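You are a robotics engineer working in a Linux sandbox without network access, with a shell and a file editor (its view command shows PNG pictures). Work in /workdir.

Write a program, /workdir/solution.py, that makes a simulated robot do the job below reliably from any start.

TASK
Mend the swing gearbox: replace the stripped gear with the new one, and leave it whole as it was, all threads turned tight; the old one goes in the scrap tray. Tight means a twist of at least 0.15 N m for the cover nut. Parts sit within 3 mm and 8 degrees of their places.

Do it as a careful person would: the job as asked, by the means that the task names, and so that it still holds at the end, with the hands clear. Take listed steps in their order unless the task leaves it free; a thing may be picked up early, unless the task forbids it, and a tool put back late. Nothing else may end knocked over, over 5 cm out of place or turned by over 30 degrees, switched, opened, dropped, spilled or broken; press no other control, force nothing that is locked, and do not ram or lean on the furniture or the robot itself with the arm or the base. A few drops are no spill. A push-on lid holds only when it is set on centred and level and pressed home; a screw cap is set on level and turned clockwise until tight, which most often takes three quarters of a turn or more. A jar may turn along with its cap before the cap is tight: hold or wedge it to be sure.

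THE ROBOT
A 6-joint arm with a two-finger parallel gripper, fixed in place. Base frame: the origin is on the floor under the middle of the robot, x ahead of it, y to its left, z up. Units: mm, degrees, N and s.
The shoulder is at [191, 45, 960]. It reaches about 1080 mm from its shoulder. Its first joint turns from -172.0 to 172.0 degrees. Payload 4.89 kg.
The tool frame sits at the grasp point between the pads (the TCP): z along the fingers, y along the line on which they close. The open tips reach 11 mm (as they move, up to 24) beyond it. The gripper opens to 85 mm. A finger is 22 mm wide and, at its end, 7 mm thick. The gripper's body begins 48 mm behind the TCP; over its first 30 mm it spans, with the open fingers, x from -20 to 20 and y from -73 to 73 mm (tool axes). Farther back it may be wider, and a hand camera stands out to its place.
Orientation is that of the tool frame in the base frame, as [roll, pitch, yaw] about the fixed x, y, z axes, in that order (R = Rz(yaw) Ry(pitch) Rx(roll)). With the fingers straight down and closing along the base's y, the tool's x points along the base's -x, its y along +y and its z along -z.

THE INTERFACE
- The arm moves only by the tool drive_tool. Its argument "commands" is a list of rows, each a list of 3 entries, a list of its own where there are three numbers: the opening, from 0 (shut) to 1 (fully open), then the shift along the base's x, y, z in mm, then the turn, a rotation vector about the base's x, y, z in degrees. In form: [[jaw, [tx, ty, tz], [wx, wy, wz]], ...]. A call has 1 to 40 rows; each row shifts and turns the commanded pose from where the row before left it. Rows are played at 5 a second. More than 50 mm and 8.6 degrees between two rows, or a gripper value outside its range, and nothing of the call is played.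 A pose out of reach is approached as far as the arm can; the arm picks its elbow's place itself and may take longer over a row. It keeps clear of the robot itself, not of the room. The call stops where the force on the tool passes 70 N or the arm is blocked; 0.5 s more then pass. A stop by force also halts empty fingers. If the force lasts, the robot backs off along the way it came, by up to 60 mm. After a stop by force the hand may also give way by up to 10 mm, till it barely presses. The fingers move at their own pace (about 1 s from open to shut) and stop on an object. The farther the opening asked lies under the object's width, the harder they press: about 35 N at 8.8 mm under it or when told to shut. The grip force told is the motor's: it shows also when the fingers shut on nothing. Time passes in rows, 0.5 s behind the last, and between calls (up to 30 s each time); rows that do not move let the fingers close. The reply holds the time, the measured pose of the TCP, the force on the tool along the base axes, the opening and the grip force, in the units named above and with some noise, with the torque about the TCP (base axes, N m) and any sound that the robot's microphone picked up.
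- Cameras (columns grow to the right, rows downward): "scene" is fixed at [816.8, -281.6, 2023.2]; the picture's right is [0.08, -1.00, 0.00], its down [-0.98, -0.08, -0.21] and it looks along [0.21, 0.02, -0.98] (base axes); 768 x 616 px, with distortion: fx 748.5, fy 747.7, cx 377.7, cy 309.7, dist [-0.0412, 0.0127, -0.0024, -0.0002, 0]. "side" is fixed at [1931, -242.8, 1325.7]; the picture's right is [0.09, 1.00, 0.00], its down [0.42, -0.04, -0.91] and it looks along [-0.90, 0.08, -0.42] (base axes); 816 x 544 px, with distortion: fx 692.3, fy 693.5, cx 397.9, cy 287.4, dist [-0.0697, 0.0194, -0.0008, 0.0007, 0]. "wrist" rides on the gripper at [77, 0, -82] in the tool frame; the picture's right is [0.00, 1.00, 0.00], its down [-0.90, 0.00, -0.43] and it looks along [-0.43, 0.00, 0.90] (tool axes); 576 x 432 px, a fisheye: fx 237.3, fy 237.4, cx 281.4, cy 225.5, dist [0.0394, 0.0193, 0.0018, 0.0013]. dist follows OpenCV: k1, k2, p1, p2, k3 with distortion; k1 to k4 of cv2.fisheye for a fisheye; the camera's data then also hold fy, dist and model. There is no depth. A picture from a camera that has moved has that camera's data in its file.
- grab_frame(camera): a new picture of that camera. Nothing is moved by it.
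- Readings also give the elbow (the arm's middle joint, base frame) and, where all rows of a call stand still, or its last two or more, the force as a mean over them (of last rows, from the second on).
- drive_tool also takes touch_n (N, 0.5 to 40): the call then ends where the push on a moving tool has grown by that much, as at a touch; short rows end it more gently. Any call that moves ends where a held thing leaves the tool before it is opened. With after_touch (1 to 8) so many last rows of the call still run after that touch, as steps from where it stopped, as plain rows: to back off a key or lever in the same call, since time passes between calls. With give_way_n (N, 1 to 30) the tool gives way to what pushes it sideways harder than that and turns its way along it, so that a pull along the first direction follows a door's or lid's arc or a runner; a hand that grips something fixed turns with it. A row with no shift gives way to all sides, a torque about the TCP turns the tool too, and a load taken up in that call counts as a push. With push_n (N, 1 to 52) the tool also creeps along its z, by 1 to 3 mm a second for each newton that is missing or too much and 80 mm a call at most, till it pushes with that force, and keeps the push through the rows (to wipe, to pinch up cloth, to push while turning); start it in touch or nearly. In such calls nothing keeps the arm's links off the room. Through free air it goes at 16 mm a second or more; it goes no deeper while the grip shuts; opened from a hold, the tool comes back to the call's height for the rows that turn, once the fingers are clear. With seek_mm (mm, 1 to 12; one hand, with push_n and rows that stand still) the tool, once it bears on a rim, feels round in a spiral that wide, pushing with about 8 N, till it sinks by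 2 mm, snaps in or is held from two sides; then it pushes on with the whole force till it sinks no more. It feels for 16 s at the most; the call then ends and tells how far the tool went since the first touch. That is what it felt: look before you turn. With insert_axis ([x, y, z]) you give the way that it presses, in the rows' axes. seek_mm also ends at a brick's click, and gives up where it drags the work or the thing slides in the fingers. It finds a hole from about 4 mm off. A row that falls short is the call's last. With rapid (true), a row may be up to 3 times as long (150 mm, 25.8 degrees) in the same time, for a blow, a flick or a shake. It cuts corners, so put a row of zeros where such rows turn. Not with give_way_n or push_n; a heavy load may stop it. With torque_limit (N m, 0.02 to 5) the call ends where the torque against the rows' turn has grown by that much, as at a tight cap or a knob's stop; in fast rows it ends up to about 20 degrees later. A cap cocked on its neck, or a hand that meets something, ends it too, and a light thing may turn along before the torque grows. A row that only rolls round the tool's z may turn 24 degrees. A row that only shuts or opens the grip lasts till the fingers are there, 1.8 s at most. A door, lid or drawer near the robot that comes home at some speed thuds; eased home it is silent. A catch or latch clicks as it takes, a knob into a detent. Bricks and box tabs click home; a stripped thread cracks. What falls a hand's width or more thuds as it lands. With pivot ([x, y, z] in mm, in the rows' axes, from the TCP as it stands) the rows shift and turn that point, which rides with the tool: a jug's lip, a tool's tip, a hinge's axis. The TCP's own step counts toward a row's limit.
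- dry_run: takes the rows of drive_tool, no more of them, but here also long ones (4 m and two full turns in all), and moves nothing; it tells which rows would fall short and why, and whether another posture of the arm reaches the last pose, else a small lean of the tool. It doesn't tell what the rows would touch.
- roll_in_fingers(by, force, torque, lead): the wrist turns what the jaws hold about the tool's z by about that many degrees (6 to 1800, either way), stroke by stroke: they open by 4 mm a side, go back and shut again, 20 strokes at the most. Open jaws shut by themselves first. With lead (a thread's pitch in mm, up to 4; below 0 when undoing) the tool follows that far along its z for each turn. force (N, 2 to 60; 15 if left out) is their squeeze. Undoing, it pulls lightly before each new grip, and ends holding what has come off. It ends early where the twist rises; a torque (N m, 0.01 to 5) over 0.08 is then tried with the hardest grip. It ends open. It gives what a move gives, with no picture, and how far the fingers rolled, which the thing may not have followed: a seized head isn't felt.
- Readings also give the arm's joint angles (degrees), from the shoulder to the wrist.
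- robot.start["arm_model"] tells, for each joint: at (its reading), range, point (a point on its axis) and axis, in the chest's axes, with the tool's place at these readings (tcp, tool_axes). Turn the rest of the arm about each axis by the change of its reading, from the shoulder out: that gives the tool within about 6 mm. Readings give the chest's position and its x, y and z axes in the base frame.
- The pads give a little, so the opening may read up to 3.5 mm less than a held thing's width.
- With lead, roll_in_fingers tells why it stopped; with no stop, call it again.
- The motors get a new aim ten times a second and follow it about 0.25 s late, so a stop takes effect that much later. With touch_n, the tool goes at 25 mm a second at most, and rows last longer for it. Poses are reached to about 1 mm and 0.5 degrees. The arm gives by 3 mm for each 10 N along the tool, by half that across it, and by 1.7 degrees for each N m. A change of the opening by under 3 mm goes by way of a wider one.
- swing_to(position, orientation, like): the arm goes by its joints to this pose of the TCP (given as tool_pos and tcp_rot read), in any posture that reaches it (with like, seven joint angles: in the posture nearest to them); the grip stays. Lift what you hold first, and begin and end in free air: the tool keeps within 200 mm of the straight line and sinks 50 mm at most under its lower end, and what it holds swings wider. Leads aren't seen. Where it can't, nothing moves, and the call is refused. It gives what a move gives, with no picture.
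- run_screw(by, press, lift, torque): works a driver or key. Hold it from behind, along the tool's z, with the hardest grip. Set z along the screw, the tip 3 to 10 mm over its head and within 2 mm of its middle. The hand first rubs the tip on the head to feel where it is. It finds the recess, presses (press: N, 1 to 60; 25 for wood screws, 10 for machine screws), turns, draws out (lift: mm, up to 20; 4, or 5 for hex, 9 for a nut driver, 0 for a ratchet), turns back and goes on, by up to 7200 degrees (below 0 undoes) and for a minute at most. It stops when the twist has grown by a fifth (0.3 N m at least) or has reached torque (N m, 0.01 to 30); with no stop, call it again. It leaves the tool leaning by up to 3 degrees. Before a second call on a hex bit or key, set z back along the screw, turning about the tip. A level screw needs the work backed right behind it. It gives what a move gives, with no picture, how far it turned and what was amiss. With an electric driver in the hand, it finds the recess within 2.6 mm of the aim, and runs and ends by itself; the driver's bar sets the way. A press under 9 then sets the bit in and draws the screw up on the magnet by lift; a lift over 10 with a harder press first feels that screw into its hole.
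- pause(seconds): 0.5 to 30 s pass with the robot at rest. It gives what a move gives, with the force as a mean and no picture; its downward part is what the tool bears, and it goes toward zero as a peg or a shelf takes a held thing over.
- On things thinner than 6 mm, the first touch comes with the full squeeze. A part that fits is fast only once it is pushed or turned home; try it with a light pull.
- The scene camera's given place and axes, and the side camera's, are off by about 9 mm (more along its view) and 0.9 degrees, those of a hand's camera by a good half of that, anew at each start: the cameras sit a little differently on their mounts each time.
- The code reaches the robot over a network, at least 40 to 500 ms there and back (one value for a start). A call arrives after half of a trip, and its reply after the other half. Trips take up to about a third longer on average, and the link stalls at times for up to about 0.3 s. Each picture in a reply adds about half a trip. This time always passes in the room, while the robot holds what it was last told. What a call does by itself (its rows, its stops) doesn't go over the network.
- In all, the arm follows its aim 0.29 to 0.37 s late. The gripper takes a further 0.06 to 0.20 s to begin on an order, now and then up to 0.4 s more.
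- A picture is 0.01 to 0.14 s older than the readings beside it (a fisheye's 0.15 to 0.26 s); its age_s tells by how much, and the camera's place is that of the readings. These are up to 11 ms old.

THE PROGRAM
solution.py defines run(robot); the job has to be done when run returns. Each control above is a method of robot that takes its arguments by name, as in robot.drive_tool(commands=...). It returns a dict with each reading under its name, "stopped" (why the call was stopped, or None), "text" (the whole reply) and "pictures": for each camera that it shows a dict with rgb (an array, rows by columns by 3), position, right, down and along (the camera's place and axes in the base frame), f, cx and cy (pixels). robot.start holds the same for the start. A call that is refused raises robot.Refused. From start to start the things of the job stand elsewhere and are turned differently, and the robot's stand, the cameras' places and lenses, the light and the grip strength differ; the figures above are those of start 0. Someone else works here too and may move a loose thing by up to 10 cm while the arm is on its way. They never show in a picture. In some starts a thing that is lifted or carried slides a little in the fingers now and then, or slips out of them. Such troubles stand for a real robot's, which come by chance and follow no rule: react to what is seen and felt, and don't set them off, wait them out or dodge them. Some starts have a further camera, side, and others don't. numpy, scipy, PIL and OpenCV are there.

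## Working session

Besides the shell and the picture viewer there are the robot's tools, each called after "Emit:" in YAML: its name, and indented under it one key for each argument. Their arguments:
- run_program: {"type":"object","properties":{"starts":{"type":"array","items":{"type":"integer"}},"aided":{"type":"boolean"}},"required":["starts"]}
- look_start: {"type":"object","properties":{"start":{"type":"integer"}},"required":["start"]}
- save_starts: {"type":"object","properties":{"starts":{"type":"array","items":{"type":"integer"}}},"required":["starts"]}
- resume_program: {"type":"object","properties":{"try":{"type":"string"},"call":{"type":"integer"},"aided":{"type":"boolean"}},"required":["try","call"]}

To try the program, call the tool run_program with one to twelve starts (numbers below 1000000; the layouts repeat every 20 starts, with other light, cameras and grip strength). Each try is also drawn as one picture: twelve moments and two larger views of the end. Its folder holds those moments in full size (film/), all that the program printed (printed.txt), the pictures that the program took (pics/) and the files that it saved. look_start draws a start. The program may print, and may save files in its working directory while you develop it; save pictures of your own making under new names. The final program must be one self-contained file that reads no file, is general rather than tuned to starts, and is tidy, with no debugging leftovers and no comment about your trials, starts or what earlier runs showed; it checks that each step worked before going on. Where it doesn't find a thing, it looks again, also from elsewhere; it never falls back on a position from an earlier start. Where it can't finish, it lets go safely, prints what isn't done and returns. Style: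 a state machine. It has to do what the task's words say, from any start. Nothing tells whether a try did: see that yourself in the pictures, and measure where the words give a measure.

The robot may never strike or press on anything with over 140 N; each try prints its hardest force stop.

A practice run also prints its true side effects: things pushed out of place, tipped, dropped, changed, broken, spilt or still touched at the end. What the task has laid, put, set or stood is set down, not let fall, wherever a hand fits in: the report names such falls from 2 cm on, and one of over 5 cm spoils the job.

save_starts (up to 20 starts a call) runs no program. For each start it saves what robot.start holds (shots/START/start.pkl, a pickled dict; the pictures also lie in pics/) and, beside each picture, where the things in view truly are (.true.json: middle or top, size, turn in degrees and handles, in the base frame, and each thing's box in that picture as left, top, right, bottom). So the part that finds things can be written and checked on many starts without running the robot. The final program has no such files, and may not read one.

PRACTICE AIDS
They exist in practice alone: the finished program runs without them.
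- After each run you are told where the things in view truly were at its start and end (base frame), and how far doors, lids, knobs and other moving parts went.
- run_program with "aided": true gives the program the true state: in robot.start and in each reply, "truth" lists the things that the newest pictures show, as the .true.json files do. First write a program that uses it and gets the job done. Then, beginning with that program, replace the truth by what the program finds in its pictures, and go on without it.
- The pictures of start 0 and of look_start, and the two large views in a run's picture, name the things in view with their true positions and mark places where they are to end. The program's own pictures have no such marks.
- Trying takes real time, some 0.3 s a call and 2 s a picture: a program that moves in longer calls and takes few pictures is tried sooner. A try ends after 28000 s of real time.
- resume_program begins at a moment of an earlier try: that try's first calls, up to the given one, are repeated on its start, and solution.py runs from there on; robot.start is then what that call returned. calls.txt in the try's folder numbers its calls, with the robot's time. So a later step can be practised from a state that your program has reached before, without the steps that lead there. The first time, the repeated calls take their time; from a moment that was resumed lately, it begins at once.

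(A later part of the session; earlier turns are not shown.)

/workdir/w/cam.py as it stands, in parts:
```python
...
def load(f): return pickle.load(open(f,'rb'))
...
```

```bash
cd /workdir; cat src/f_job.py; cat w/build.sh w/harness.py w/restore.py
```

```text
# ---------------------------------------------------------------- the job

BENCH, SCRAP, SEAT = 'on the bench', 'in the scrap tray', 'at its seat'
STEPS = [(KNOB, BENCH), (NUT, BENCH), (COVER, BENCH), (SPINDLE, BENCH), (OLD_GEAR, SCRAP),
         (NEW_GEAR, SEAT), (SPINDLE, SEAT), (COVER, SEAT), (NUT, SEAT), (KNOB, SEAT)]

# The hand over the gearbox while surveying: x, y, z, heading, lean, roll.
SURVEY = [(20, -30, 240, 180, 0, 0), (30, 0, 155, 180, 0, 20), (20, 0, 165, 135, -20, 0), (20, -30, 200, 90, 0, 0),
          (30, 0, 155, 180, 0, -20), (20, 0, 155, 225, 20, 0), (20, 10, 155, 270, 0, 0), (30, 0, 145, 180, 0, 0)]
# The hand while looking for a lost thing: x, y, z, heading.
LOOKOUTS = [(30, -90, 150, 180), (30, 90, 150, 180), (110, -60, 160, 225), (110, 70, 160, 135), (-70, -90, 160, 135),
            (-70, 110, 160, 225), (20, 0, 240, 180), (20, 0, 240, 90), (20, 0, 240, 270)]
NUT_TORQUE = 0.25
MOST_TRIES = 8


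class Job:
    """The state machine. Each state is a method that returns the next state."""

    def __init__(self, robot):
        self.robot, self.arm = robot, Arm(robot)
        self.work = None
        self.steps = list(STEPS)
        self.tries = 0
        self.hold = None            # the held part's pose in the tool frame
        self.target = None          # the tool's pose for the next grasp or set-down
        self.bound = None           # where the held part is going now
        self.mistaken = []          # places where the part was thought to be and was not

    @property
    def part(self):
        return self.steps[0][0]

    def run(self):
        state = self.find_gearbox
        while state:
            try:
                state = state()
            except Slipped:
                print(f'The {self.part.name} slipped out of the fingers.')
                state = self.recover
            except Blocked:
                print('The hand met something.')
                state = self.back_off
            except (Failed, self.robot.Refused) as trouble:
                print(f'Stopping: {trouble}')
                state = self.give_up()

    # ---- finding the way about

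    def find_gearbox(self):
        """Spots the gearbox from afar and makes sure of it from above."""
        arm = self.arm
        travel_height = max(arm.pose[2, 3], BENCH_GUESS + 300)
        for pictures, level in self.distant_looks(travel_height):
            centre = np.r_[apply(arm.chest, (350, 0, 0))[:2], level]
            sightings = [spot_gearbox(View(picture), centre, 1000, 2) for picture in pictures]
            for score, guess in sorted(sightings, key=lambda item: -item[0]):
                if score < 0.25:
                    break
                above = guess @ shift(*SURVEY[0][:3]) @ pointing_down(180)
                arm.go(at(arm.pose, (*arm.pose[:2, 3], travel_height)), speed=170)
                arm.go(at(above, (*above[:2, 3], travel_height)), speed=170)
                arm.go(above, rest=2)
                score, guess = spot_gearbox(arm.look(), guess[:3, 3], 200, 1.5)
                if score > 0.42:
                    self.work = Workplace(arm, guess)
                    return self.survey
        raise Failed('the gearbox was not found')

    def distant_looks(self, height):
        """Pictures to search, each time with a guess of the bench's height."""
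        pictures = self.robot.start['pictures']
        yield [pictures['scene']], BENCH_GUESS
        yield [picture for camera, picture in pictures.items() if camera != 'scene'], BENCH_GUESS
        for bearing in (-70, 0, 70):
            lookout = self.arm.chest @ turn(z=bearing) @ shift(560) @ pointing_down(180, -15)
            self.arm.go(at(lookout, (*lookout[:2, 3], height + 40)), speed=170, rest=2)
            fresh = [self.robot.grab_frame(camera=camera)['pictures'][camera] for camera in ('scene', 'wrist')]
            for level in BENCH_GUESS + np.array([0, 70, -70]):
                yield fresh, level

    def survey(self):
        """Calibrates the hand camera, measures the gearbox and maps the bench."""
        self.count_try()
        arm, guess = self.arm, self.work.gearbox
        views = []
        for x, y, z, *attitude in SURVEY:
            tool = guess @ shift(x, y, z + 8 * (self.tries - 1)) @ pointing_down(*attitude)
            if abs(arm.posture(tool)[1]) > 165:
                tool = tool @ turn(z=180)
            arm.go(tool, speed=150, rest=2)
            views.append(arm.look())
        mount = calibrate(views, guess[:3, 3] + 5 * UP)
        if mount is None:
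            return self.survey
        arm.mount = mount
        for view in views:
            view.remount(mount)
        score, gearbox = measure_gearbox(views, guess)
        work = self.work = Workplace(arm, gearbox)
        if score < 0.6:
            return self.survey
        for thing in TRAY, NEW_GEAR:
            for view in views[0], views[3], views[6]:
                if self.find(thing, view, views, apply(gearbox, (30, 0, 0)), 250):
                    break
        work.bench = Bench(views, gearbox[:3, 3], work.things())
        self.tries = 0
        return self.approach

    def find(self, thing, view, views, centre, half):
        """Searches one view for a loose thing and keeps the find that all views bear out best."""
        work = self.work
        yaws = [0] if thing.is_round else range(0, 180 if thing is TRAY else 360, 8)
        attitudes = [work.gearbox @ turn(z=yaw) for yaw in yaws]
        best = 0.5, None
        for guess in Plan(view, np.r_[centre[:2], work.level + 10], half).search(thing, attitudes, 8):
            pose = refine(views, [(thing.shape, np.eye(4))], guess, (5, 5, 0, 0, 0, 0 if thing.is_round else 8))
            middle = apply(pose, thing.shape.middle)
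            scores = [Plan(other, middle, thing.shape.radius + 40).judge(thing, pose)[0]
                      for other in views if other.sees(middle[None])[0]]
            if scores and all(apart(pose, wrong) > 6 for wrong in self.mistaken):
                best = max(best, (np.mean(scores), pose), key=lambda item: item[0])
        if best[1] is not None:
            work.places[thing] = best[1]
        return best[1] is not None

    def search(self, thing):
        """Looks for a thing from one place after another."""
        work = self.work
        work.places.pop(thing, None)
        views = []
        for x, y, z, heading in LOOKOUTS:
            lookout = work.gearbox @ shift(x, y, z) @ pointing_down(heading)
            if self.arm.reaches(lookout):
                self.travel(lookout)
                views.append(self.look())
                if len(views) > 1 and any(self.find(thing, view, views, view.eye, 250) for view in views[-2:]):
                    return
        raise Failed(f'the {thing.name} was not found')

    def confirm(self, thing):
        """Looks whether a thing is where it is thought to be, and measures it anew."""
        work, view = self.work, self.look()
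        pose = work.places[thing]
        plan = Plan(view, apply(pose, thing.shape.middle), thing.shape.radius + 90)
        if apart(pose, work.seat(thing)) < 2 and pose[2, 3] > work.level + 30:
            _, pose = plan.best_shift(thing, work.seat(thing), grid([0], [0], np.arange(-2, thing.entry + 4)))
            score, pose = fit(plan, thing, pose, (0.5, 0.5, 3, 0, 0, 0))
            if pose[2, 3] - work.seat(thing)[2, 3] < thing.play:
                pose = work.seat(thing)
        else:
            _, pose = plan.best_shift(thing, pose, grid(span(12, 1.5), span(12, 1.5), [0]))
            score, pose = fit(plan, thing, pose, (5, 5, 0, 0, 0, 0 if thing.is_round else 8))
        if score > 0.42:
            work.places[thing] = pose
        else:
            del work.places[thing]
        return score > 0.42 or self.find(thing, view, [view], pose[:3, 3], 130)

    def look(self):
        view = self.arm.look()
        if self.arm.held:
            view.blinds.append((self.arm.held.shape, self.arm.pose @ self.hold))
        return view

    def travel(self, goal):
        """Goes up, across and down, no higher than is needed."""
        arm = self.arm
        points = hand_points(max(arm.opening, arm.jaw))
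        if arm.held:
            points = np.vstack([points, apply(self.hold, arm.held.shape.wire[::4, :3])])
        speed = 90 if arm.held else 150
        if apart(arm.pose, goal) > 4 or np.linalg.norm(turn_of(goal @ inverse(arm.pose))) > 4:
            for pose in self.work.plan_travel(arm.pose, goal, points):
                if np.abs(pose - arm.pose).max() > 1 and not np.allclose(pose, goal):
                    arm.go(pose, speed)
        arm.go(goal, speed, rest=2)

    def count_try(self):
        self.tries += 1
        if self.tries > MOST_TRIES:
            raise Failed('too many tries')

    # ---- taking a part

    def approach(self):
        """Brings the open hand over the part, until the part is seen right under it."""
        self.count_try()
        part, work = self.part, self.work
        if self.steps[0][1] == SCRAP and TRAY not in work.places:
            self.search(TRAY)
        if part not in work.places:
            self.search(part)
        self.arm.jaw = part.opening
        expected = work.places[part]
        self.travel(raised(self.choose_grasp(), HOVER))
        if not self.confirm(part):
            print(f'The {part.name} is not where it was.')
            self.mistaken.append(expected)
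            return self.approach
        self.target = self.choose_grasp()
        if apart(self.target, self.arm.pose) > 5 or np.linalg.norm(turn_of(self.target @ inverse(self.arm.pose))) > 20:
            return self.approach
        return self.grasp

    def choose_grasp(self):
        tool = self.work.plan_grasp(self.part, TRAY if self.steps[0][1] == SCRAP else None)
        if tool is None:
            raise Failed(f'the hand cannot get at the {self.part.name}')
        return tool

    def grasp(self):
        part, arm, work = self.part, self.arm, self.work
        arm.go(raised(self.target, HOVER - 6), speed=40)
        if arm.move(self.target, speed=20, touch_n=6):
            arm.set_jaw(0)
        if arm.jaw or not arm.grips(part):
            print(f'The fingers missed the {part.name}.')
            arm.set_jaw(part.opening)
            return self.back_off
        self.mistaken.clear()
        self.hold = inverse(arm.pose) @ work.places[part]
        self.hold[1, 3] = 0
        if part is NUT and apart(work.places[NUT], work.seat(NUT)) < 2:
            return self.unscrew
        return self.lift

    def unscrew(self):
        for _ in range(6):
            if 'come off' in self.arm.roll(by=-1800, force=30, lead=-1):
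                self.arm.set_jaw(0)
                self.hold = inverse(grasp_of(NUT))
                return self.lift
        return self.back_off

    def lift(self):
        """Draws the part straight up until it is clear."""
        part, arm = self.part, self.arm
        seated = apart(self.work.places[part], self.work.seat(part)) < 5
        arm.held = part
        del self.work.places[part]
        if seated and not arm.move(raised(arm.pose, part.entry + 6), speed=12, touch_n=30):
            raise Failed(f'the {part.name} does not come out')
        arm.go(raised(arm.aim, 6 if seated else 16), speed=40, rest=2)
        self.measure_hold()
        return self.carry

    def measure_hold(self):
        """Sees how far the part has slid in the fingers."""
        part, arm = self.arm.held, self.arm
        pose = arm.pose @ self.hold
        plan = Plan(arm.look(), apply(pose, part.shape.middle), part.shape.radius + 50)
        _, pose = plan.best_shift(part, pose, grid([0], [0], np.arange(-14, 6, 0.7)))
        score, pose = fit(plan, part, pose, (0.3, 0, 4, 0, 0.7, 0), arm.pose)
        if score > 0.3:
            self.hold = inverse(arm.pose) @ pose

    # ---- putting it in its place

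    def carry(self):
        """Takes the part over its goal, or over a spot on the bench if this hold does not serve the goal."""
        self.count_try()
        part, work = self.part, self.work
        self.bound, self.target = self.steps[0][1], None
        if self.bound == SEAT:
            self.target = work.plan_seating(part, self.hold)
        elif self.bound == SCRAP:
            if TRAY not in work.places:
                self.search(TRAY)
            self.target = work.plan_tray(part, self.hold)
        if self.target is None:
            self.bound, self.target = BENCH, work.plan_parking(part, self.hold)
        if self.target is None:
            raise Failed(f'there is no room for the {part.name}')
        self.travel(raised(self.target, part.entry + 14 if self.bound == SEAT else 36))
        if self.bound == SCRAP:
            expected = work.places[TRAY]
            if not self.confirm(TRAY) or apart(expected, work.places[TRAY]) > 6:
                return self.carry
        goal = self.target @ self.hold
        self.measure_hold()
        self.target = goal @ inverse(self.hold)
        return self.insert if self.bound == SEAT else self.set_down

    def set_down(self):
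        arm = self.arm
        goal = self.target @ self.hold
        touched = not arm.move(raised(self.target, -5), speed=11, touch_n=3)
        self.measure_hold()
        if touched and abs((arm.pose @ self.hold - goal)[2, 3]) < 3:
            self.work.places[self.part] = at(goal, (*(arm.pose @ self.hold)[:2, 3], goal[2, 3]))
            return self.release
        print(f'The {self.part.name} cannot stand there.')
        self.work.taken.append((self.part.shape, goal))
        arm.go(raised(self.target, 36), speed=40)
        return self.carry

    def height_over_seat(self):
        return (self.arm.pose @ self.hold - self.work.seat(self.part))[2, 3]

    def insert(self):
        """Lowers the part onto its seat, feeling for the way in where it bears too early."""
        part, arm = self.part, self.arm
        arm.go(raised(self.target, part.entry + 4), speed=30)
        arm.move(raised(self.target, -4), speed=8, touch_n=3)
        for feel in {}, dict(seek_mm=4, insert_axis=[0, 0, -1]), dict(seek_mm=6, insert_axis=[0, 0, -1]):
            arm.press(12 if part is KNOB else 8, **feel)
            self.measure_hold()
            if self.height_over_seat() < (6 if part is NUT else part.play):
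                self.work.places[part] = self.work.seat(part)
                return self.screw_on if part is NUT else self.release
        print(f'The {part.name} did not go in.')
        arm.go(raised(arm.pose, part.entry + 14 - self.height_over_seat()), speed=20)
        return self.carry

    def screw_on(self):
        arm = self.arm
        arm.drive([([0, 0, 0], [0, 0, -20])] * 6, push_n=5, torque_limit=0.15)
        for _ in range(6):
            if 'twist' in arm.roll(by=1800, force=25, lead=1, torque=NUT_TORQUE):
                break
        return self.release

    def release(self):
        part, arm = self.part, self.arm
        arm.set_jaw(part.opening)
        arm.go(raised(arm.pose, HOVER), speed=40, rest=2)
        return self.verify

    def verify(self):
        """Goes on to the next step only if the part is seen where this one wants it."""
        (part, goal), work = self.steps[0], self.work
        if not self.confirm(part) or self.bound != goal or (goal == SEAT and not work.is_seated(part)):
            return self.approach
        print(f'The {part.name} is {goal}.')
        self.steps.pop(0)
        self.tries = 0
        return self.approach if self.steps else self.finish

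    # ---- trouble and the end

    def recover(self):
        self.arm.set_jaw(self.part.opening)
        self.work.places.pop(self.part, None)
        self.arm.go(raised(self.arm.pose, 20), rest=2)
        view = self.look()
        self.find(self.part, view, [view], self.arm.pose[:3, 3], 150)
        return self.approach

    def back_off(self):
        self.count_try()
        self.arm.move(raised(self.arm.pose, HOVER), speed=40)
        if self.work is None:
            return self.find_gearbox
        if self.work.bench is None:
            return self.survey
        return self.carry if self.arm.held else self.approach

    def give_up(self):
        for part, goal in self.steps:
            print(f'Not done: the {part.name} {goal}.')

    def finish(self):
        self.arm.go(raised(self.arm.pose, 70))
        print('The gearbox is mended.')


def run(robot):
    Job(robot).run()
#!/bin/bash
cd /workdir; cat src/*.py > solution.py
for f in "$@"; do cat w/$f.py >> solution.py; done
python -m py_compile solution.py && wc -l solution.py; rm -rf __pycache__


# ======== development harness
import pickle as _pk, time as _tm
np.set_printoptions(suppress=True,precision=1,linewidth=200)
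_TN={KNOB:'swing knob',NUT:'cover nut',COVER:'gearbox cover',SPINDLE:'clutch spindle',OLD_GEAR:'stripped gear',NEW_GEAR:'new gear',TRAY:'scrap tray'}
class _Robot:
    def __init__(s,r):
        s.r=r; s.start=r.start; s.Refused=r.Refused; s.f=open('log.txt','w'); s.job=None; s.truth={}; s.n=0; s.calls=0; s.state=''; s.last=r.start; s.take(r.start)
    def take(s,rep):
        tr=rep.get('truth',[])
        if isinstance(tr,dict): tr=tr.get('things',[])
        s.seen=[t['name'] for t in tr]
        for t in tr: s.truth[t['name']]=t
    def G(s,p):
        w=s.job and s.job.work
        return apply(inverse(w.gearbox),p) if w else np.array(p)
    def say(s,*a): print(*a,file=s.f); s.f.flush()
    def __getattr__(s,name):
        def call(**k):
            rep=getattr(s.r,name)(**k); s.calls+=1
            if name=='grab_frame':
                s.take(rep); s.n+=1; j=s.job
                d=dict(pic=rep['pictures'][k['camera']],tool=j.arm.pose,opening=j.arm.opening,truth=dict(s.truth),seen=s.seen,mount=j.arm.mount,G=j.work and j.work.gearbox,places={p.name:q for p,q in j.work.places.items()} if j.work else {},hold=j.hold,part=j.steps and j.part.name)
                _pk.dump(d,open(f'snap_{s.n:03d}_{s.state}.pkl','wb')); s.say('   ',s.calls,'SNAP',s.n); return rep
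            if 'tool_pos' not in rep: return rep
            s.last=rep
            extra=[l for l in rep['text'].split('\n') if l.split(':')[0] not in ('time','tool_pos','tcp_rot','force','wrist_torque','opening','grasp_force','joint angles','elbow','chest position','chest axes',"joints allow a turn about the tool's z of")]
            R=np.eye(4); R[:3,:3]=Rotation.from_euler('xyz',rep['tcp_rot'],degrees=True).as_matrix()
            y=yaw_of(s.job.work.gearbox) if s.job.work else 0
            o={a:b for a,b in k.items() if a!='commands'}
            s.say('   ',s.calls,name[:5],len(k.get('commands',[])),o or '','t',rep['time'],'p',s.G(rep['tool_pos']),'h %.0f/%.0f'%(wrap(heading_of(R)-y),tilt_of(R@turn(x=180))),'F',rep['force'],'op',rep['opening'],'j7',rep['joint angles'][-1],[e[:75] for e in extra] or '')
            return rep
        return call
    def true(s,part):
        t=s.truth.get(_TN[part])
        if not t: return None
        T=shift(*t['centre'][:2],t['foot_top_z'][0]-.8)@turn(z=t['yaw'])
        return (T@shift(-26.7) if part is COVER else T),t['tilt']
    def cmp(s,part,pose):
        t=s.true(part); o=f'{s.G(pose[:3,3])} tilt {tilt_of(pose):.1f}'
        if t: o+=f' err {s.G(pose[:3,3])-s.G(t[0][:3,3])} truetilt {t[1]}'
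        return o
def run(robot):
    R=_Robot(robot); job=Job(R); R.job=job
    def state(name):
        f=getattr(job,name)
        def g():
            R.state=name; R.say('==',name,job.steps and job.part.name,'try',job.tries,'cpu %.0f'%_tm.process_time()); return f()
        setattr(job,name,g)
    for n in _STATES:
        if hasattr(job,n): state(n)
    def after(name,fn):
        f=getattr(job,name)
        def g(*a,**k):
            r=f(*a,**k); fn(r,*a); return r
        setattr(job,name,g)
    after('confirm',lambda r,t,*a:R.say('  confirm',t.name,r,t in job.work.places and R.cmp(t,job.work.places[t])))
    after('find',lambda r,t,*a:R.say('  find',t.name,r,t in job.work.places and R.cmp(t,job.work.places[t])))
    after('measure_hold',lambda r:R.say('  hold',(job.hold@grasp_of(job.part))[:3,3],R.cmp(job.part,job.arm.pose@job.hold)))
    g=globals(); f0=g['fit']
    def fit2(*a,**k):
        r=f0(*a,**k); R.say('      fit',a[1].name,round(r[0],2)); return r
    g['fit']=fit2
    if '_dev' in g: g['_dev'](job,R)
    job.run(); print('time',R.last['time'],'cpu %.0f'%_tm.process_time(),'pics',R.n,'calls',R.calls)
_STATES='find_gearbox survey approach grasp unscrew lift carry set_down insert screw_on tighten release verify recover back_off give_up finish inspect'.split()

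import glob as _gl, os as _os
def _restore(job,R,src,call=10**6):
    """Rebuilds what the job knew in the earlier try."""
    st=int(_os.path.basename(R.f.name and _os.getcwd()).split('start')[-1]) if isinstance(src,str) and len(src)==3 else None
    d=f'/workdir/runs/{src}_start{st}' if st is not None else f'/workdir/runs/{src}'
    snaps=sorted(_gl.glob(d+'/snap_*survey.pkl'))
    last=[int(l.split()[-1]) for l in open(d+'/log.txt') if 'SNAP' in l and int(l.split()[0])<=call+1][-1]
    s=_pk.load(open(_gl.glob(d+f'/snap_{max(last,len(snaps)+2):03d}_*.pkl')[0],'rb'))
    job.arm.mount=s['mount']; w=job.work=Workplace(job.arm,s['G']); by={q.name:q for q in _TN}
    S=[_pk.load(open(f,'rb')) for f in snaps[-8:]]; V=[View(x['pic'],s['mount'],[(hand_shape(x['opening']),x['tool'])]) for x in S]
    s0=_pk.load(open(_gl.glob(d+f'/snap_{len(snaps)+2:03d}_*.pkl')[0],'rb'))
    w.places={by[n]:q for n,q in s0['places'].items()}; w.bench=Bench(V,s['G'][:3,3],w.things())
    w.places={by[n]:q for n,q in s['places'].items()}; job.hold=s['hold']; R.truth.update({k:v for k,v in s['truth'].items() if k not in R.truth})
    return s,by
```

```bash
cd /workdir; cat w/t13.py; cat w/dropset.py; cat w/ds.py; ls runs | tail -30
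```

```text
from ds import *
class Rb: pass
ims=[]; out=[]
for n,part,V in drops():
    t=V[-1].d['truth'][TN[part]]; G=V[0].d['G']; c=np.array(t['centre']); t0=time.time()
    if t['tilt']<3 and part is COVER and n!='019_start1': continue
    st=int(n.split('start')[1]); r=Rb(); r.start=load(f'/workdir/shots/{st}/start.pkl'); w=Workplace(Arm(r),G); by={q.name:q for q in TN}
    w.places={by[k]:q for k,q in V[0].d['places'].items()}
    W=V[:2]
    S=sightings(W,part,np.r_[c[:2]+[23,-31],G[2,3]+12],110,attitudes_of(part,part.rests,G[2,3]),w.support); t1=time.time()
    if c[2]>800:
        for lev,tl in ((42,(0,25,50,75,100,125)),(72,part.rests)):
            S+=sightings(W,part,apply(G,(25,0,lev+12)),40,attitudes_of(part,tl,G[2,3]+lev),w.support)
    S.sort(key=lambda x:-x[0]); s,P=S[0]; out.append((n,part.name,P,V[0].d['places']))
    other=[('%.2f'%a,round(tilt_of(b))) for a,b in S if np.degrees(np.arccos(min(1,b[:3,2]@P[:3,2])))>25 or apart(b,P)>10][:1]
    print(n,part.name[:8],'true',t['tilt'],'got %.0f s %.2f'%(tilt_of(P),s),'err',(apply(P,part.shape.middle)-c).round(1),'bottom %.1f'%(bottom_of(part,P)-G[2,3]),other,'%.0f+%.0fs'%(t1-t0,time.time()-t1))
pickle.dump(out,open('dropfits.pkl','wb'))

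def _dev(job,R):
    rng=np.random.default_rng(int(abs(R.start['tool_pos'][0]*10)))
    job.steps=[(KNOB,BENCH),(NUT,BENCH),(COVER,BENCH),(SPINDLE,BENCH),(OLD_GEAR,BENCH),(NEW_GEAR,BENCH)]
    natural=rng.random()<.4
    def carry():
        part,arm,work=job.part,job.arm,job.work
        T=work.plan_parking(part,job.hold)
        if T is None: T=raised(arm.pose,-20)
        if natural and part is not COVER:
            pts=np.vstack([hand_points(arm.opening),apply(job.hold,part.shape.wire[::4,:3])])
            a,b=work.plan_travel(arm.pose,raised(T,36),pts); arm.go(a)
            f=rng.uniform(0.1,1); arm.go(arm.way(a,b,[f])[0]); how='natural %.2f'%f
        else:
            job.travel(raised(T,rng.uniform(50,90)))
            lean=0 if part is COVER else rng.uniform(35,60)
            goal=raised(T,rng.uniform(15,60)); c=apply(goal@job.hold,part.shape.middle)
            for h in (0,45,-45,90,-90):
                g=shift(*c)@turn(z=h)@turn(*(goal[:3,1]*lean))@shift(*-c)@goal
                if work.rate([g],part)[0]>5 or not lean: break
            else: g=raised(T,85)
            arm.go(raised(g,50),rest=1); arm.go(g,rest=1); how='lean %.0f'%tilt_of(g@turn(x=180))
        p0=(arm.pose@job.hold)[:3,3]
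        arm.set_jaw(min(85,part.opening+10)); arm.go(raised(arm.pose,50),rest=5)
        arm.go(at(work.gearbox@pointing_down(180),np.r_[p0[:2],work.level+150]),rest=2); R.state='drop_'+part.name.split()[-1]+('N' if part is NEW_GEAR else ''); arm.look()
        t=R.truth.get(_TN[part]); c=np.array(t['centre']) if t else p0
        for h,z in ((135,130),(225,95)):
            g=at(work.gearbox@pointing_down(h),np.r_[c[:2],work.level+max(z,150 if abs(R.G(c)[1])<100 else 0)])
            arm.go(g,rest=2); arm.look()
        t=R.truth.get(_TN[part])
        print(part.name,how,'from',R.G(p0),'->',t and (R.G(t['centre']),'tilt',t['tilt'],t['foot_top_z']))
        if t: work.places[part]=shift(*t['centre'][:2],t['foot_top_z'][0])@turn(z=t['yaw'])@shift(-26.7*(part is COVER))
        job.steps.pop(0); job.tries=0
        return job.approach if job.steps else None
    job.carry=carry

    s,by=_restore(job,R,'017'); job.steps=job.steps[2:]; job.arm.jaw=0; job.arm.held=COVER; natural=rng.random()<.5
    def first():
        job.arm.go(at(job.work.gearbox@pointing_down(180),np.r_[job.arm.pose[:2,3],880])); return carry
    job.find_gearbox=first
import sys,glob,pickle,os,time
src=''.join(open(f).read() for f in sorted(glob.glob('/workdir/src/*.py')))
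exec(compile(src,'all','exec'))
np.set_printoptions(suppress=True,precision=2,linewidth=220)
load=lambda f:pickle.load(open(f,'rb'))
Mo=load('/workdir/w/mounts2.pkl')
TN={KNOB:'swing knob',NUT:'cover nut',COVER:'gearbox cover',SPINDLE:'clutch spindle',OLD_GEAR:'stripped gear',NEW_GEAR:'new gear',TRAY:'scrap tray'}
SH={KNOB:'knob',NUT:'nut',COVER:'cover',SPINDLE:'spindle',OLD_GEAR:'old',NEW_GEAR:'new'}
def snaps(st,pat): return sorted(glob.glob(f'/workdir/runs/01[34]_start{st}/snap_*{pat}.pkl'))
def view(f,st):
    d=load(f); T=np.eye(4); T[:3,:3]=d['R']; T[:3,3]=d['p']
    v=View(d['pic'],Mo[st],[(hand_shape(d['opening']),T)]); v.tool=T; v.d=d; return v
def true(d,part,dz=-.8):
    t=d['truth'].get(TN[part])
    if t is None: return None
    T=shift(*t['centre'][:2],t['foot_top_z'][0]+dz)@turn(z=t['yaw'])
    return T@shift(-26.7) if part is COVER else T
def overlay(v,items,centre,h=60,sc=4):
    q0=np.round(v.project(np.array(centre,float))).astype(int)-h
    im=cv2.warpAffine(v.rgb,np.array([[sc,0,-q0[0]*sc],[0,sc,-q0[1]*sc]],float),(2*h*sc,2*h*sc),flags=cv2.INTER_CUBIC)
    for sh,T in items:
        P,_=sh.edges(T,v.eye); P=P[v.sees(P)]
        for q in (v.project(P)-q0)*sc: cv2.circle(im,tuple(np.round(q*4).astype(int)),4,(0,255,0),-1,cv2.LINE_AA,2)
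    return im
def mont(ims,cols,out='/workdir/w/m.png'):
    ims=list(ims)
    while len(ims)%cols: ims.append(ims[0]*0)
    cv2.imwrite(out,np.vstack([np.hstack(ims[i:i+cols]) for i in range(0,len(ims),cols)])[...,::-1])
def view2(f):
    d=load(f); v=View(d['pic'],d['mount'],[(hand_shape(d['opening']),d['tool'])]); v.tool=d['tool']; v.d=d; return v
def drops():
    for d in sorted(glob.glob('/workdir/runs/017_*')+glob.glob('/workdir/runs/019_*')+glob.glob('/workdir/runs/02[0-3]_*')):
        for tag,part in (('knob',KNOB),('nut',NUT),('cover',COVER),('spindle',SPINDLE),('gear',OLD_GEAR),('gearN',NEW_GEAR)):
            fs=sorted(glob.glob(f'{d}/snap_*_drop_{tag}.pkl'))
            if fs: yield d[14:],part,[view2(f) for f in fs]
014_start12
014_start13
014_start14
014_start15
014_start4
014_start5
014_start6
014_start7
014_start8
014_start9
015_start13
015_start2
015_start7
015_start9
016_start0
016_start13
017_start1
017_start12
017_start16
017_start17
017_start2
017_start3
017_start5
017_start8
018_start1
019_start1
020_start3
021_start5
022_start8
023_start16
```

```bash
cd /workdir; ls runs/016_start0 | grep -v snap; sed -n '1,75p' runs/016_start0/log.txt | cut -c1-220; echo ...; tail -75 runs/016_start0/log.txt | cut -c1-260
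```

```text
calls.txt
film
film.png
log.txt
pics
printed.txt
solution.py
== find_gearbox knob try 0 cpu 1
    1 drive 2  t 5.7 p [ 338.7 -400.  1099.5] h -180/0 F [-0.4, 0.1, 0.9] op 85.2 j7 -71.1 ['mean force: [-0.31, -0.1, 0.02]']
    2 drive 20  t 10.6 p [ 842.7 -249.7 1099.7] h -132/0 F [-0.2, 0.1, -0.6] op 85.2 j7 -75.1 
    3 drive 8  t 13.1 p [ 842.5 -251.5 1000.5] h -132/0 F [-1.2, -0.5, 0.5] op 85.2 j7 -75.3 ['mean force: [0.2, -0.08, -0.28]']
    4 SNAP 1
== survey knob try 0 cpu 8
    5 drive 4  t 17.1 p [ 19.7 -30.5 240. ] h -180/0 F [0.5, -0.7, 0.4] op 85.2 j7 -74.6 ['mean force: [0.17, 0.42, 0.33]']
    6 SNAP 2
    7 drive 6  t 19.5 p [ 29.8  -0.1 154.9] h -180/20 F [0.4, -0.3, -1.1] op 85.2 j7 -72.4 ['mean force: [-0.3, 0.19, -0.32]']
    8 SNAP 3
    9 drive 11  t 23.0 p [ 20.5  -0.6 164.7] h 135/20 F [0.4, -0.2, 0.5] op 85.2 j7 -30.3 ['mean force: [-0.05, 0.01, 0.26]']
    10 SNAP 4
    11 drive 11  t 26.4 p [ 19.8 -30.5 199.1] h 90/0 F [0.1, 0.4, -1.0] op 85.2 j7 15.4 ['mean force: [0.25, 0.32, 0.16]']
    12 SNAP 5
    13 drive 18  t 31.3 p [ 31.   -0.2 155.3] h -180/20 F [0.2, 0.6, -0.4] op 85.2 j7 -75.6 ['mean force: [-0.3, -0.41, 0.25]']
    14 SNAP 6
    15 drive 12  t 35.0 p [ 20.4   0.4 155.2] h -135/20 F [-0.8, 0.5, -0.3] op 85.2 j7 -114.4 ['mean force: [-0.05, -0.31, 0.01]']
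    16 SNAP 7
    17 drive 11  t 38.4 p [ 19.9  10.5 154.9] h -90/0 F [0.0, 1.0, 0.1] op 85.2 j7 -163.9 ['mean force: [-0.07, 0.32, -0.11]']
    18 SNAP 8
    19 drive 18  t 43.2 p [ 29.9  -1.3 144.9] h -180/0 F [0.2, 0.5, -0.2] op 85.2 j7 -73.4 ['mean force: [0.16, -0.08, 0.27]']
    20 SNAP 9
  find scrap tray True [160.9 -14.3   0. ] tilt 0.0 err [ 0.3 -0.4 -0.4] truetilt 0
  find new gear True [-120.3 -114.6    0. ] tilt 0.0 err [-0.3 -0.6 -0.4] truetilt 0
== approach knob try 0 cpu 28
    21 drive 4  t 64.7 p [ -0.1  -0.3 144.1] h 180/0 F [-0.4, -1.1, -0.2] op 40.2 j7 -71.7 ['mean force: [-0.16, 0.04, -0.08]']
    22 SNAP 10
      fit knob 1.01
  confirm knob True [ 0.  0. 84.] tilt 0.0 err [-0.1  0.7 -0.4] truetilt 0
== grasp knob try 1 cpu 28
    23 drive 4  t 66.8 p [ -0.3  -0.1 139.5] h 180/0 F [0.5, -0.4, 0.5] op 40.2 j7 -71.7 ['mean force: [0.11, -0.12, -0.14]']
    24 drive 4  t 68.5 p [  0.1   0.  137.4] h -180/0 F [0.0, -0.2, 0.0] op 40.2 j7 -72.2 ['mean force: [0.37, 0.03, 0.02]']
    25 drive 4  t 70.2 p [  0.   -0.2 138.3] h -180/0 F [1.0, 0.0, 0.5] op 40.2 j7 -72.1 ['mean force: [-0.2, -0.08, -0.02]']
    26 drive 7 {'touch_n': 6} t 72.5 p [  0.2  -0.4 112.1] h 180/0 F [-1.1, 0.6, 0.0] op 40.2 j7 -71.7 
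    27 drive 1  t 74.2 p [  0.2  -0.5 112.1] h 180/0 F [-0.5, -0.6, -0.5] op 19.5 j7 -71.7 ['mean force: [0.19, -0.03, 0.11]']
== lift knob try 1 cpu 28
    28 drive 8 {'touch_n': 30} t 76.7 p [  0.3  -0.5 129.2] h 180/0 F [-0.2, -0.3, -0.3] op 19.5 j7 -71.7 ['heard: pop']
    29 drive 4  t 78.3 p [ -0.1   0.1 135. ] h 180/0 F [-0.1, -0.2, -0.1] op 19.5 j7 -71.7 ['mean force: [-0.11, 0.4, -0.07]']
    30 SNAP 11
      fit knob 0.47
  hold [ 0.1 -0.1 -2. ] [ -0.3   0.1 108.7] tilt 0.2 err [0.3 0.  1.2] truetilt 0
== carry knob try 1 cpu 28
    31 drive 11  t 86.6 p [-64.9 -95.7  86.6] h -120/1 F [-0.9, -0.8, 0.1] op 19.5 j7 -137.8 
    32 drive 4  t 88.3 p [-63.4 -94.9  63.5] h -120/0 F [-0.3, -0.3, -0.4] op 19.5 j7 -137.7 ['mean force: [0.07, 0.1, -0.27]']
    33 SNAP 12
      fit knob 0.47
  hold [ 0.  -0.  -0.3] [-63.5 -95.2  35.5] tilt 0.4 err [-0.   0.3  0. ] truetilt 0
== set_down knob try 2 cpu 33
    34 drive 19 {'touch_n': 3} t 93.2 p [-63.6 -95.1  28.1] h -120/1 F [-0.2, 0.0, 0.4] op 19.5 j7 -138.3 ['stopped in row 19: the force on the tool changed by as much as was asked; t']
    35 SNAP 13
      fit knob 0.47
  hold [-0.1 -0.  -0. ] [-63.4 -95.1  -0.2] tilt 0.2 err [ 0.   0.4 -0.7] truetilt 0
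== release knob try 2 cpu 33
    36 drive 1  t 95.1 p [-63.6 -95.1  28.1] h -120/1 F [0.6, 0.2, 0.3] op 40.1 j7 -138.3 ['mean force: [0.04, 0.17, 0.0]']
    37 drive 7  t 97.3 p [-63.6 -95.2  59.7] h -120/1 F [0.1, 0.4, -0.4] op 40.1 j7 -138.3 ['mean force: [-0.19, 0.1, -0.08]']
== verify knob try 2 cpu 33
    38 SNAP 14
      fit knob 0.95
  confirm knob True [-63.6 -95.2   0. ] tilt 0.0 err [-0.2  0.3 -0.4] truetilt 0
== approach cover nut try 0 cpu 33
    39 drive 2  t 100.0 p [-62.7 -96.1 102.1] h -120/1 F [0.1, 0.5, -0.2] op 41.8 j7 -138.3 
    40 drive 13  t 103.5 p [ 68.1   0.7 134.9] h 180/0 F [-0.5, 0.4, -0.9] op 41.8 j7 -67.2 ['mean force: [0.1, 0.06, 0.17]']
    41 SNAP 15
      fit cover nut 0.95
  confirm cover nut True [69.5  0.  64. ] tilt 0.0 err [ 0.1  0.6 -0.4] truetilt 0
== grasp cover nut try 1 cpu 33
    42 drive 4  t 105.5 p [ 70.3   0.1 130. ] h 180/0 F [0.2, 0.9, -0.5] op 41.8 j7 -67.1 ['mean force: [0.25, -0.26, -0.16]']
    43 drive 4  t 107.2 p [ 69.7   0.8 129. ] h 180/0 F [0.9, 0.3, 1.5] op 41.8 j7 -67.1 ['mean force: [0.05, -0.15, 0.01]']
    44 drive 4  t 108.9 p [ 68.9  -0.1 130.3] h 180/0 F [0.5, -0.1, 0.6] op 41.8 j7 -67.1 ['mean force: [-0.17, -0.23, -0.14]']
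    45 drive 7 {'touch_n': 6} t 111.2 p [ 70.5  -1.3 103.5] h 180/0 F [0.1, 1.0, -0.3] op 41.8 j7 -67.1 
    46 drive 1  t 112.9 p [ 70.6  -0.1 103.4] h 180/0 F [-3.0, 2.0, 0.5] op 23.7 j7 -67.1 ['mean force: [-2.1, 1.35, 0.27]']
== unscrew cover nut try 1 cpu 33
    47 roll_ 0 {'by': -1800, 'force': 30, 'lead': -1} t 177.7 p [ 69.2  -0.4 105.9] h -100/0 F [-0.8, 0.3, -0.7] op 35.4 j7 -146.8 ['mean force: [0.06, 0.13, -0.31]', 'fingers rolled: -800.0', 'strokes: 5']
    48 roll_ 0 {'by': -1800, 'force': 30, 'lead': -1} t 241.6 p [ 69.7  -0.3 109.7] h -100/1 F [0.1, 0.2, 0.8] op 35.4 j7 -146.7 ['mean force: [0.19, 0.01, 0.09]', 'fingers rolled: -720.0', 'strokes: 5']
    49 roll_ 0 {'by': -1800, 'force': 30, 'lead': -1} t 302.9 p [ 69.   -0.4 116.2] h -100/0 F [-0.8, -0.3, -0.5] op 23.6 j7 -146.8 ['fingers rolled: -720.0', 'strokes: 5', 'stopped: it has come off its thread and is sti
...
    195 drive 5  t 567.0 p [-129.4  143.1   56.8] h -180/0 F [0.4, -1.2, 0.0] op 23.6 j7 -79.9 ['mean force: [-0.07, 0.05, -0.22]']
    196 SNAP 53
      fit cover nut 0.84
  hold [0.1 0.2 0.9] [-129.7  143.3   16.2] tilt 0.3 err [-0.1  0.6 -0.2] truetilt 0
== carry cover nut try 2 cpu 51
    197 drive 5  t 569.7 p [-130.4  142.5  122.2] h -180/0 F [-0.2, 0.2, -0.4] op 23.6 j7 -80.1 
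    198 drive 20  t 574.6 p [ 69.8   0.3 127.5] h 180/0 F [0.0, -0.2, -1.2] op 23.6 j7 -67.1 ['mean force: [0.36, 0.02, -0.25]']
    199 SNAP 54
      fit cover nut 0.97
  hold [0.  0.2 0.8] [69.8  0.3 87. ] tilt 0.3 err [-0.3  0.1 -0.4] truetilt 1
== insert cover nut try 3 cpu 51
    200 drive 4  t 576.7 p [ 69.9   0.2 117.7] h 180/1 F [0.1, 1.1, -0.7] op 23.6 j7 -67.2 ['mean force: [0.0, 0.26, -0.25]']
    201 drive 4  t 578.4 p [ 69.5  -0.6 117.3] h 180/1 F [-0.1, -0.4, -1.0] op 23.6 j7 -67.3 ['mean force: [0.22, 0.0, -0.31]']
    202 drive 11 {'touch_n': 3} t 580.4 p [ 69.3  -0.4 110.8] h 180/1 F [0.3, 1.5, -0.3] op 23.6 j7 -67.2 ['stopped in row 6: the force on the tool changed by as much as was asked; th']
    203 drive 3 {'push_n': 8} t 581.9 p [ 69.2  -0.3 110.7] h 180/1 F [-1.8, 1.5, 10.3] op 23.6 j7 -67.2 ['mean force: [-1.44, 0.34, 6.8]']
    204 SNAP 55
      fit cover nut 0.83
  hold [-0.2  0.2  1. ] [69.2 -0.  70.1] tilt 0.3 err [-0.2  0.6 -0.4] truetilt 0
    205 drive 3 {'push_n': 8, 'seek_mm': 4, 'insert_axis': [0, 0, -1]} t 588.3 p [ 69.   -0.1 110.3] h -179/1 F [1.6, 0.4, 1.1] op 23.6 j7 -68.2 ['mean force: [-1.49, -0.33, 7.61]', 'the tool went since the first touch: [-0.3, 0.0, -0.4]', 'stopped in row 3: i
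    206 SNAP 56
      fit cover nut 0.84
  hold [-0.4  0.2  0.5] [69.5 -0.2 70.2] tilt 0.5 err [ 0.2  0.4 -0.2] truetilt 0
    207 drive 3 {'push_n': 8, 'seek_mm': 6, 'insert_axis': [0, 0, -1]} t 595.2 p [ 69.    0.1 109.9] h -179/2 F [1.2, 0.3, 0.6] op 23.6 j7 -68.5 ['mean force: [-0.45, 0.07, 7.23]', 'the tool went since the first touch: [-0.2, 0.0, -0.4]', 'stopped in row 3: it
    208 SNAP 57
      fit cover nut 0.85
  hold [-0.6  0.2  0.7] [69.9 -0.3 69.6] tilt 1.1 err [ 0.5  0.2 -0.9] truetilt 0
== screw_on cover nut try 3 cpu 51
    209 drive 6 {'push_n': 5, 'torque_limit': 0.15} t 597.7 p [ 69.7   0.3 109.5] h 61/2 F [2.6, 2.4, 2.4] op 23.6 j7 52.5 
    210 roll_ 0 {'by': 1800, 'force': 25, 'lead': 1, 'torque': 0.25} t 665.0 p [ 70.6  -0.  104.4] h -39/2 F [1.2, 0.7, -0.1] op 36.2 j7 152.0 ['mean force: [0.01, -0.19, 0.01]', 'fingers rolled: 1000.0', 'strokes: 7']
    211 roll_ 0 {'by': 1800, 'force': 25, 'lead': 1, 'torque': 0.25} t 729.6 p [ 69.4   0.4 101.7] h -38/1 F [0.0, 0.8, -0.6] op 35.0 j7 151.2 ['mean force: [-0.06, 0.04, 0.14]', 'fingers rolled: 900.0', 'strokes: 6']
    212 roll_ 0 {'by': 1800, 'force': 25, 'lead': 1, 'torque': 0.25} t 770.3 p [ 68.8  -0.9 101.6] h 25/2 F [-0.1, 0.5, -0.2] op 35.0 j7 88.2 ['mean force: [0.07, -0.01, -0.06]', 'fingers rolled: 127.0', 'strokes: 4', 'stopped: the twist at the wrist rose to t
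== release cover nut try 3 cpu 52
    213 drive 1  t 771.6 p [ 68.8  -0.9 101.6] h 25/2 F [-0.4, 0.5, -0.2] op 42.0 j7 88.2 ['mean force: [-0.13, -0.06, 0.02]']
    214 drive 7  t 773.9 p [ 68.5  -0.8 134.2] h 25/2 F [-0.5, -1.3, -0.3] op 42.0 j7 88.2 ['mean force: [-0.02, 0.0, 0.02]']
== verify cover nut try 3 cpu 52
    215 SNAP 58
      fit cover nut 0.51
  confirm cover nut True [69.5  0.  64. ] tilt 0.0 err [ 0.1  0.6 -0.4] truetilt 0
== approach knob try 0 cpu 52
    216 drive 36  t 782.8 p [-63.9 -94.6  90. ] h -120/0 F [-0.7, 0.4, -0.2] op 40.5 j7 -138.0 
    217 drive 4  t 784.5 p [-64.1 -94.6  60. ] h -120/0 F [-0.3, -0.4, 0.0] op 40.5 j7 -138.0 ['mean force: [0.29, 0.12, -0.1]']
    218 SNAP 59
      fit knob 0.92
  confirm knob True [-63.8 -95.2   0. ] tilt 0.0 err [-0.4  0.3 -0.4] truetilt 0
== grasp knob try 1 cpu 52
    219 drive 4  t 786.8 p [-63.5 -95.2  54.7] h -120/0 F [-0.5, 0.5, 0.0] op 40.5 j7 -138.0 ['mean force: [-0.21, 0.04, -0.07]']
    220 drive 7 {'touch_n': 6} t 789.1 p [-63.8 -95.4  28.8] h -120/0 F [0.2, 1.3, 0.4] op 40.5 j7 -137.9 
    221 drive 1  t 790.7 p [-63.8 -95.4  28.7] h -120/0 F [0.4, -0.6, -0.1] op 19.8 j7 -137.9 ['mean force: [0.19, 0.02, -0.02]']
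== lift knob try 1 cpu 52
    222 drive 5  t 792.6 p [-64.1 -95.3  44.5] h -120/0 F [-0.2, 0.2, -0.2] op 19.8 j7 -137.9 ['mean force: [0.12, 0.12, 0.17]']
    223 SNAP 60
      fit knob 0.48
  hold [-0.3  0.2  0.3] [-64.1 -95.   15.9] tilt 0.1 err [ 0.  -0.2 -0.6] truetilt 0
== carry knob try 1 cpu 52
    224 drive 3  t 794.7 p [-64.8 -94.9  87. ] h -120/0 F [0.0, -0.4, 0.6] op 19.8 j7 -138.0 
    225 drive 12  t 798.1 p [ -0.1  -0.3 138.1] h -180/1 F [0.6, -0.2, 0.6] op 19.8 j7 -72.4 ['mean force: [-0.34, 0.38, -0.22]']
    226 SNAP 61
      fit knob 0.47
  hold [-0.5  0.2 -0.5] [  0.3  -0.1 110.2] tilt 0.0 err [0.3 0.6 0.8] truetilt 0
== insert knob try 2 cpu 53
    227 drive 4  t 800.1 p [ -0.6  -0.2 126.5] h 180/1 F [0.3, 0.5, 0.7] op 19.8 j7 -71.9 ['mean force: [0.07, -0.25, -0.28]']
    228 drive 12 {'touch_n': 3} t 803.1 p [ -0.9   0.  112.8] h 180/0 F [-0.4, 0.5, 0.8] op 19.8 j7 -71.9 ['heard: snap', 'stopped in row 11: the force on the tool changed by as much as was asked; t']
    229 drive 3 {'push_n': 12} t 804.6 p [ -0.7  -0.3 112.7] h 180/0 F [-2.6, 1.3, 13.7] op 19.8 j7 -71.9 ['mean force: [-1.47, 0.72, 10.48]']
    230 SNAP 62
      fit knob 0.6
  hold [-0.4  0.2  0.3] [-0.3 -0.2 84. ] tilt 0.1 err [-0.3  0.5 -0.4] truetilt 0
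== release knob try 2 cpu 53
    231 drive 1  t 806.8 p [ -0.7  -0.3 112.8] h 180/0 F [0.3, -0.6, -0.3] op 40.1 j7 -71.9 ['mean force: [-0.17, -0.1, 0.38]']
    232 drive 7  t 809.1 p [ -0.5  -0.2 138.3] h 180/0 F [0.1, 0.6, -0.3] op 40.1 j7 -71.9 ['mean force: [0.26, -0.08, -0.25]']
== verify knob try 2 cpu 53
    233 SNAP 63
      fit knob 1.01
  confirm knob True [ 0.  0. 84.] tilt 0.0 err [-0.1  0.7 -0.4] truetilt 0
== finish [] try 0 cpu 53
    234 drive 4  t 811.2 p [ -0.6  -1.4 209. ] h 180/0 F [0.8, 0.8, 0.2] op 40.1 j7 -71.9 
```

```bash
cd /workdir; grep -n -i -B3 -A8 "slip\|left the\|recover" runs/016_start13/log.txt | cut -c1-260 | head -70; grep -h "roll_in\|twist\|come off" runs/016_start0/calls.txt | cut -c1-400 | head; python - <<'E'
import pickle,glob
d=pickle.load(open(sorted(glob.glob('/workdir/runs/016_start0/snap_*'))[-1],'rb'))
for k,v in d['truth'].items(): print(k,{a:b for a,b in v.items() if a not in('name','box')})
d=pickle.load(open(sorted(glob.glob('/workdir/runs/016_start0/snap_*'))[3],'rb'))
for k,v in d['truth'].items(): print(k,v.get('yaw'),v.get('centre'))
E
```

```text
419-  hold [ 1.2 -0.2  1.6] [-128.8  144.8   14.5] tilt 0.0 err [ 0.2 -0.6  0.2] truetilt 0
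420-== carry cover nut try 1 cpu 53
421-    234 drive 5  t 621.2 p [-126.4  146.1  121.8] h -180/0 F [0.4, -0.6, -0.7] op 0.2 j7 -70.2 
422:== recover cover nut try 2 cpu 53
423-    235 drive 1  t 622.8 p [-126.5  146.1  121.7] h -180/0 F [0.0, 0.1, -0.6] op 42.0 j7 -70.2 ['mean force: [0.24, -0.18, 0.3]']
424-    236 drive 4  t 624.4 p [-127.7  145.3  141.8] h -180/0 F [1.0, -0.4, 0.0] op 42.0 j7 -70.3 ['mean force: [-0.07, 0.11, 0.31]']
425-    237 SNAP 64
426-  find cover nut True [-133.4  183.7    0. ] tilt 0.0 err [-4.3 -2.6 -0.3] truetilt 180
427-== approach cover nut try 2 cpu 54
428-    238 drive 7  t 627.4 p [-134.4  181.6   70.6] h -150/0 F [-0.2, 0.0, -0.5] op 42.0 j7 -99.7 ['mean force: [0.07, 0.22, 0.0]']
429-    239 SNAP 65
430-      fit cover nut 0.7
47 177.7 s roll_in_fingers
48 241.6 s roll_in_fingers
49 302.9 s roll_in_fingers
210 665.0 s roll_in_fingers
211 729.6 s roll_in_fingers
212 770.3 s roll_in_fingers
new gear {'centre': [828.0, -211.0, 818.0], 'size': [43.0, 43.0, 29.0], 'yaw': -137.0, 'tilt': 0, 'foot_top_z': [804.0, 833.0]}
gearbox cover {'centre': [828.0, -211.0, 828.0], 'size': [105.0, 58.0, 17.0], 'yaw': 45.0, 'tilt': 0, 'foot_top_z': [820.0, 837.0]}
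cover nut {'centre': [858.0, -182.0, 837.0], 'size': [24.0, 24.0, 26.0], 'yaw': -35.0, 'tilt': 0, 'foot_top_z': [824.0, 850.0]}
swing knob {'centre': [809.0, -231.0, 855.0], 'size': [20.0, 20.0, 23.0], 'yaw': 45.0, 'tilt': 0, 'foot_top_z': [844.0, 867.0]}
scrap {'top': [932.0, -127.0, 764.0], 'size': [94.0, 74.0], 'yaw': 118.0}
scrap tray {'centre': [932.0, -127.0, 771.0], 'size': [100.0, 80.0, 22.0], 'yaw': 118.0, 'tilt': 0, 'foot_top_z': [760.0, 782.0]}
wire brush {'centre': [810.0, -60.0, 780.0], 'size': [266.0, 30.0, 40.0], 'yaw': -138.0, 'tilt': 0, 'foot_top_z': [760.0, 800.0], 'handles': [[866.0, -9.0, 793.0]]}
paint brush {'centre': [792.0, 14.0, 768.0], 'size': [220.0, 51.0, 17.0], 'yaw': -127.0, 'tilt': 0, 'foot_top_z': [760.0, 776.0], 'handles': [[831.0, 66.0, 767.0]]}
insulating tape {'centre': [601.0, -134.0, 769.0], 'size': [62.0, 62.0, 19.0], 'yaw': -135.0, 'tilt': 0, 'foot_top_z': [760.0, 779.0]}
woven basket {'centre': [620.0, 52.0, 809.0], 'size': [186.0, 186.0, 98.0], 'yaw': -135.0, 'tilt': 0, 'foot_top_z': [760.0, 858.0]}
steel mesh {'centre': [728.0, 191.0, 762.0], 'size': [145.0, 170.0, 4.0], 'yaw': -135.0, 'tilt': 0, 'foot_top_z': [760.0, 764.0]}
fan canopy {'centre': [871.0, 214.0, 785.0], 'size': [80.0, 78.0, 50.0], 'yaw': -135.0, 'tilt': 0, 'foot_top_z': [760.0, 810.0]}
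tare key {'centre': [1017.0, 174.0, 781.0], 'handles': [[1017.0, 174.0, 783.0]], 'moves': 'slides', 'axis': [0.0, 0.0, -1.0], 'now': -0.0, 'shut_open': [0.0, 2.0]}
clutch spindle {'centre': [809.0, -231.0, 829.0], 'size': [27.0, 27.0, 51.0], 'yaw': 47.0, 'tilt': 0, 'foot_top_z': [804.0, 855.0]}
gearbox leaflet {'centre': [1192.0, 89.0, 892.0], 'size': [420.0, 193.0, 265.0], 'yaw': 41.0, 'tilt': 0, 'foot_top_z': [760.0, 1025.0]}
cream fan top cover {'centre': [403.0, 75.0, 817.0], 'size': [196.0, 196.0, 43.0], 'yaw': -65.0, 'tilt': 0, 'foot_top_z': [796.0, 839.0]}
cream fan stator {'centre': [403.0, 75.0, 837.0], 'size': [135.0, 135.0, 145.0], 'yaw': -65.0, 'tilt': 0, 'foot_top_z': [765.0, 910.0]}
cream fan bottom cover {'centre': [403.0, 75.0, 778.0], 'size': [200.0, 200.0, 36.0], 'yaw': -65.0, 'tilt': 0, 'foot_top_z': [760.0, 796.0]}
stripped gear {'centre': [933.0, -126.0, 778.0], 'size': [43.0, 43.0, 29.0], 'yaw': 44.0, 'tilt': 0, 'foot_top_z': [764.0, 793.0]}
wire scale {'centre': [977.0, 261.0, 777.0], 'size': [120.0, 225.0, 35.0], 'yaw': -155.0, 'tilt': 0, 'foot_top_z': [760.0, 795.0]}
new gear -167.0 [804.0, -396.0, 774.0]
gearbox cover 45.0 [828.0, -212.0, 828.0]
cover nut 45.0 [858.0, -182.0, 837.0]
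swing knob 45.0 [809.0, -231.0, 855.0]
scrap 118.0 None
scrap tray 118.0 [932.0, -127.0, 771.0]
wire brush -138.0 [810.0, -60.0, 780.0]
paint brush -127.0 [792.0, 14.0, 768.0]
insulating tape -135.0 [601.0, -134.0, 769.0]
woven basket -135.0 [620.0, 52.0, 809.0]
steel mesh -135.0 [728.0, 191.0, 762.0]
```

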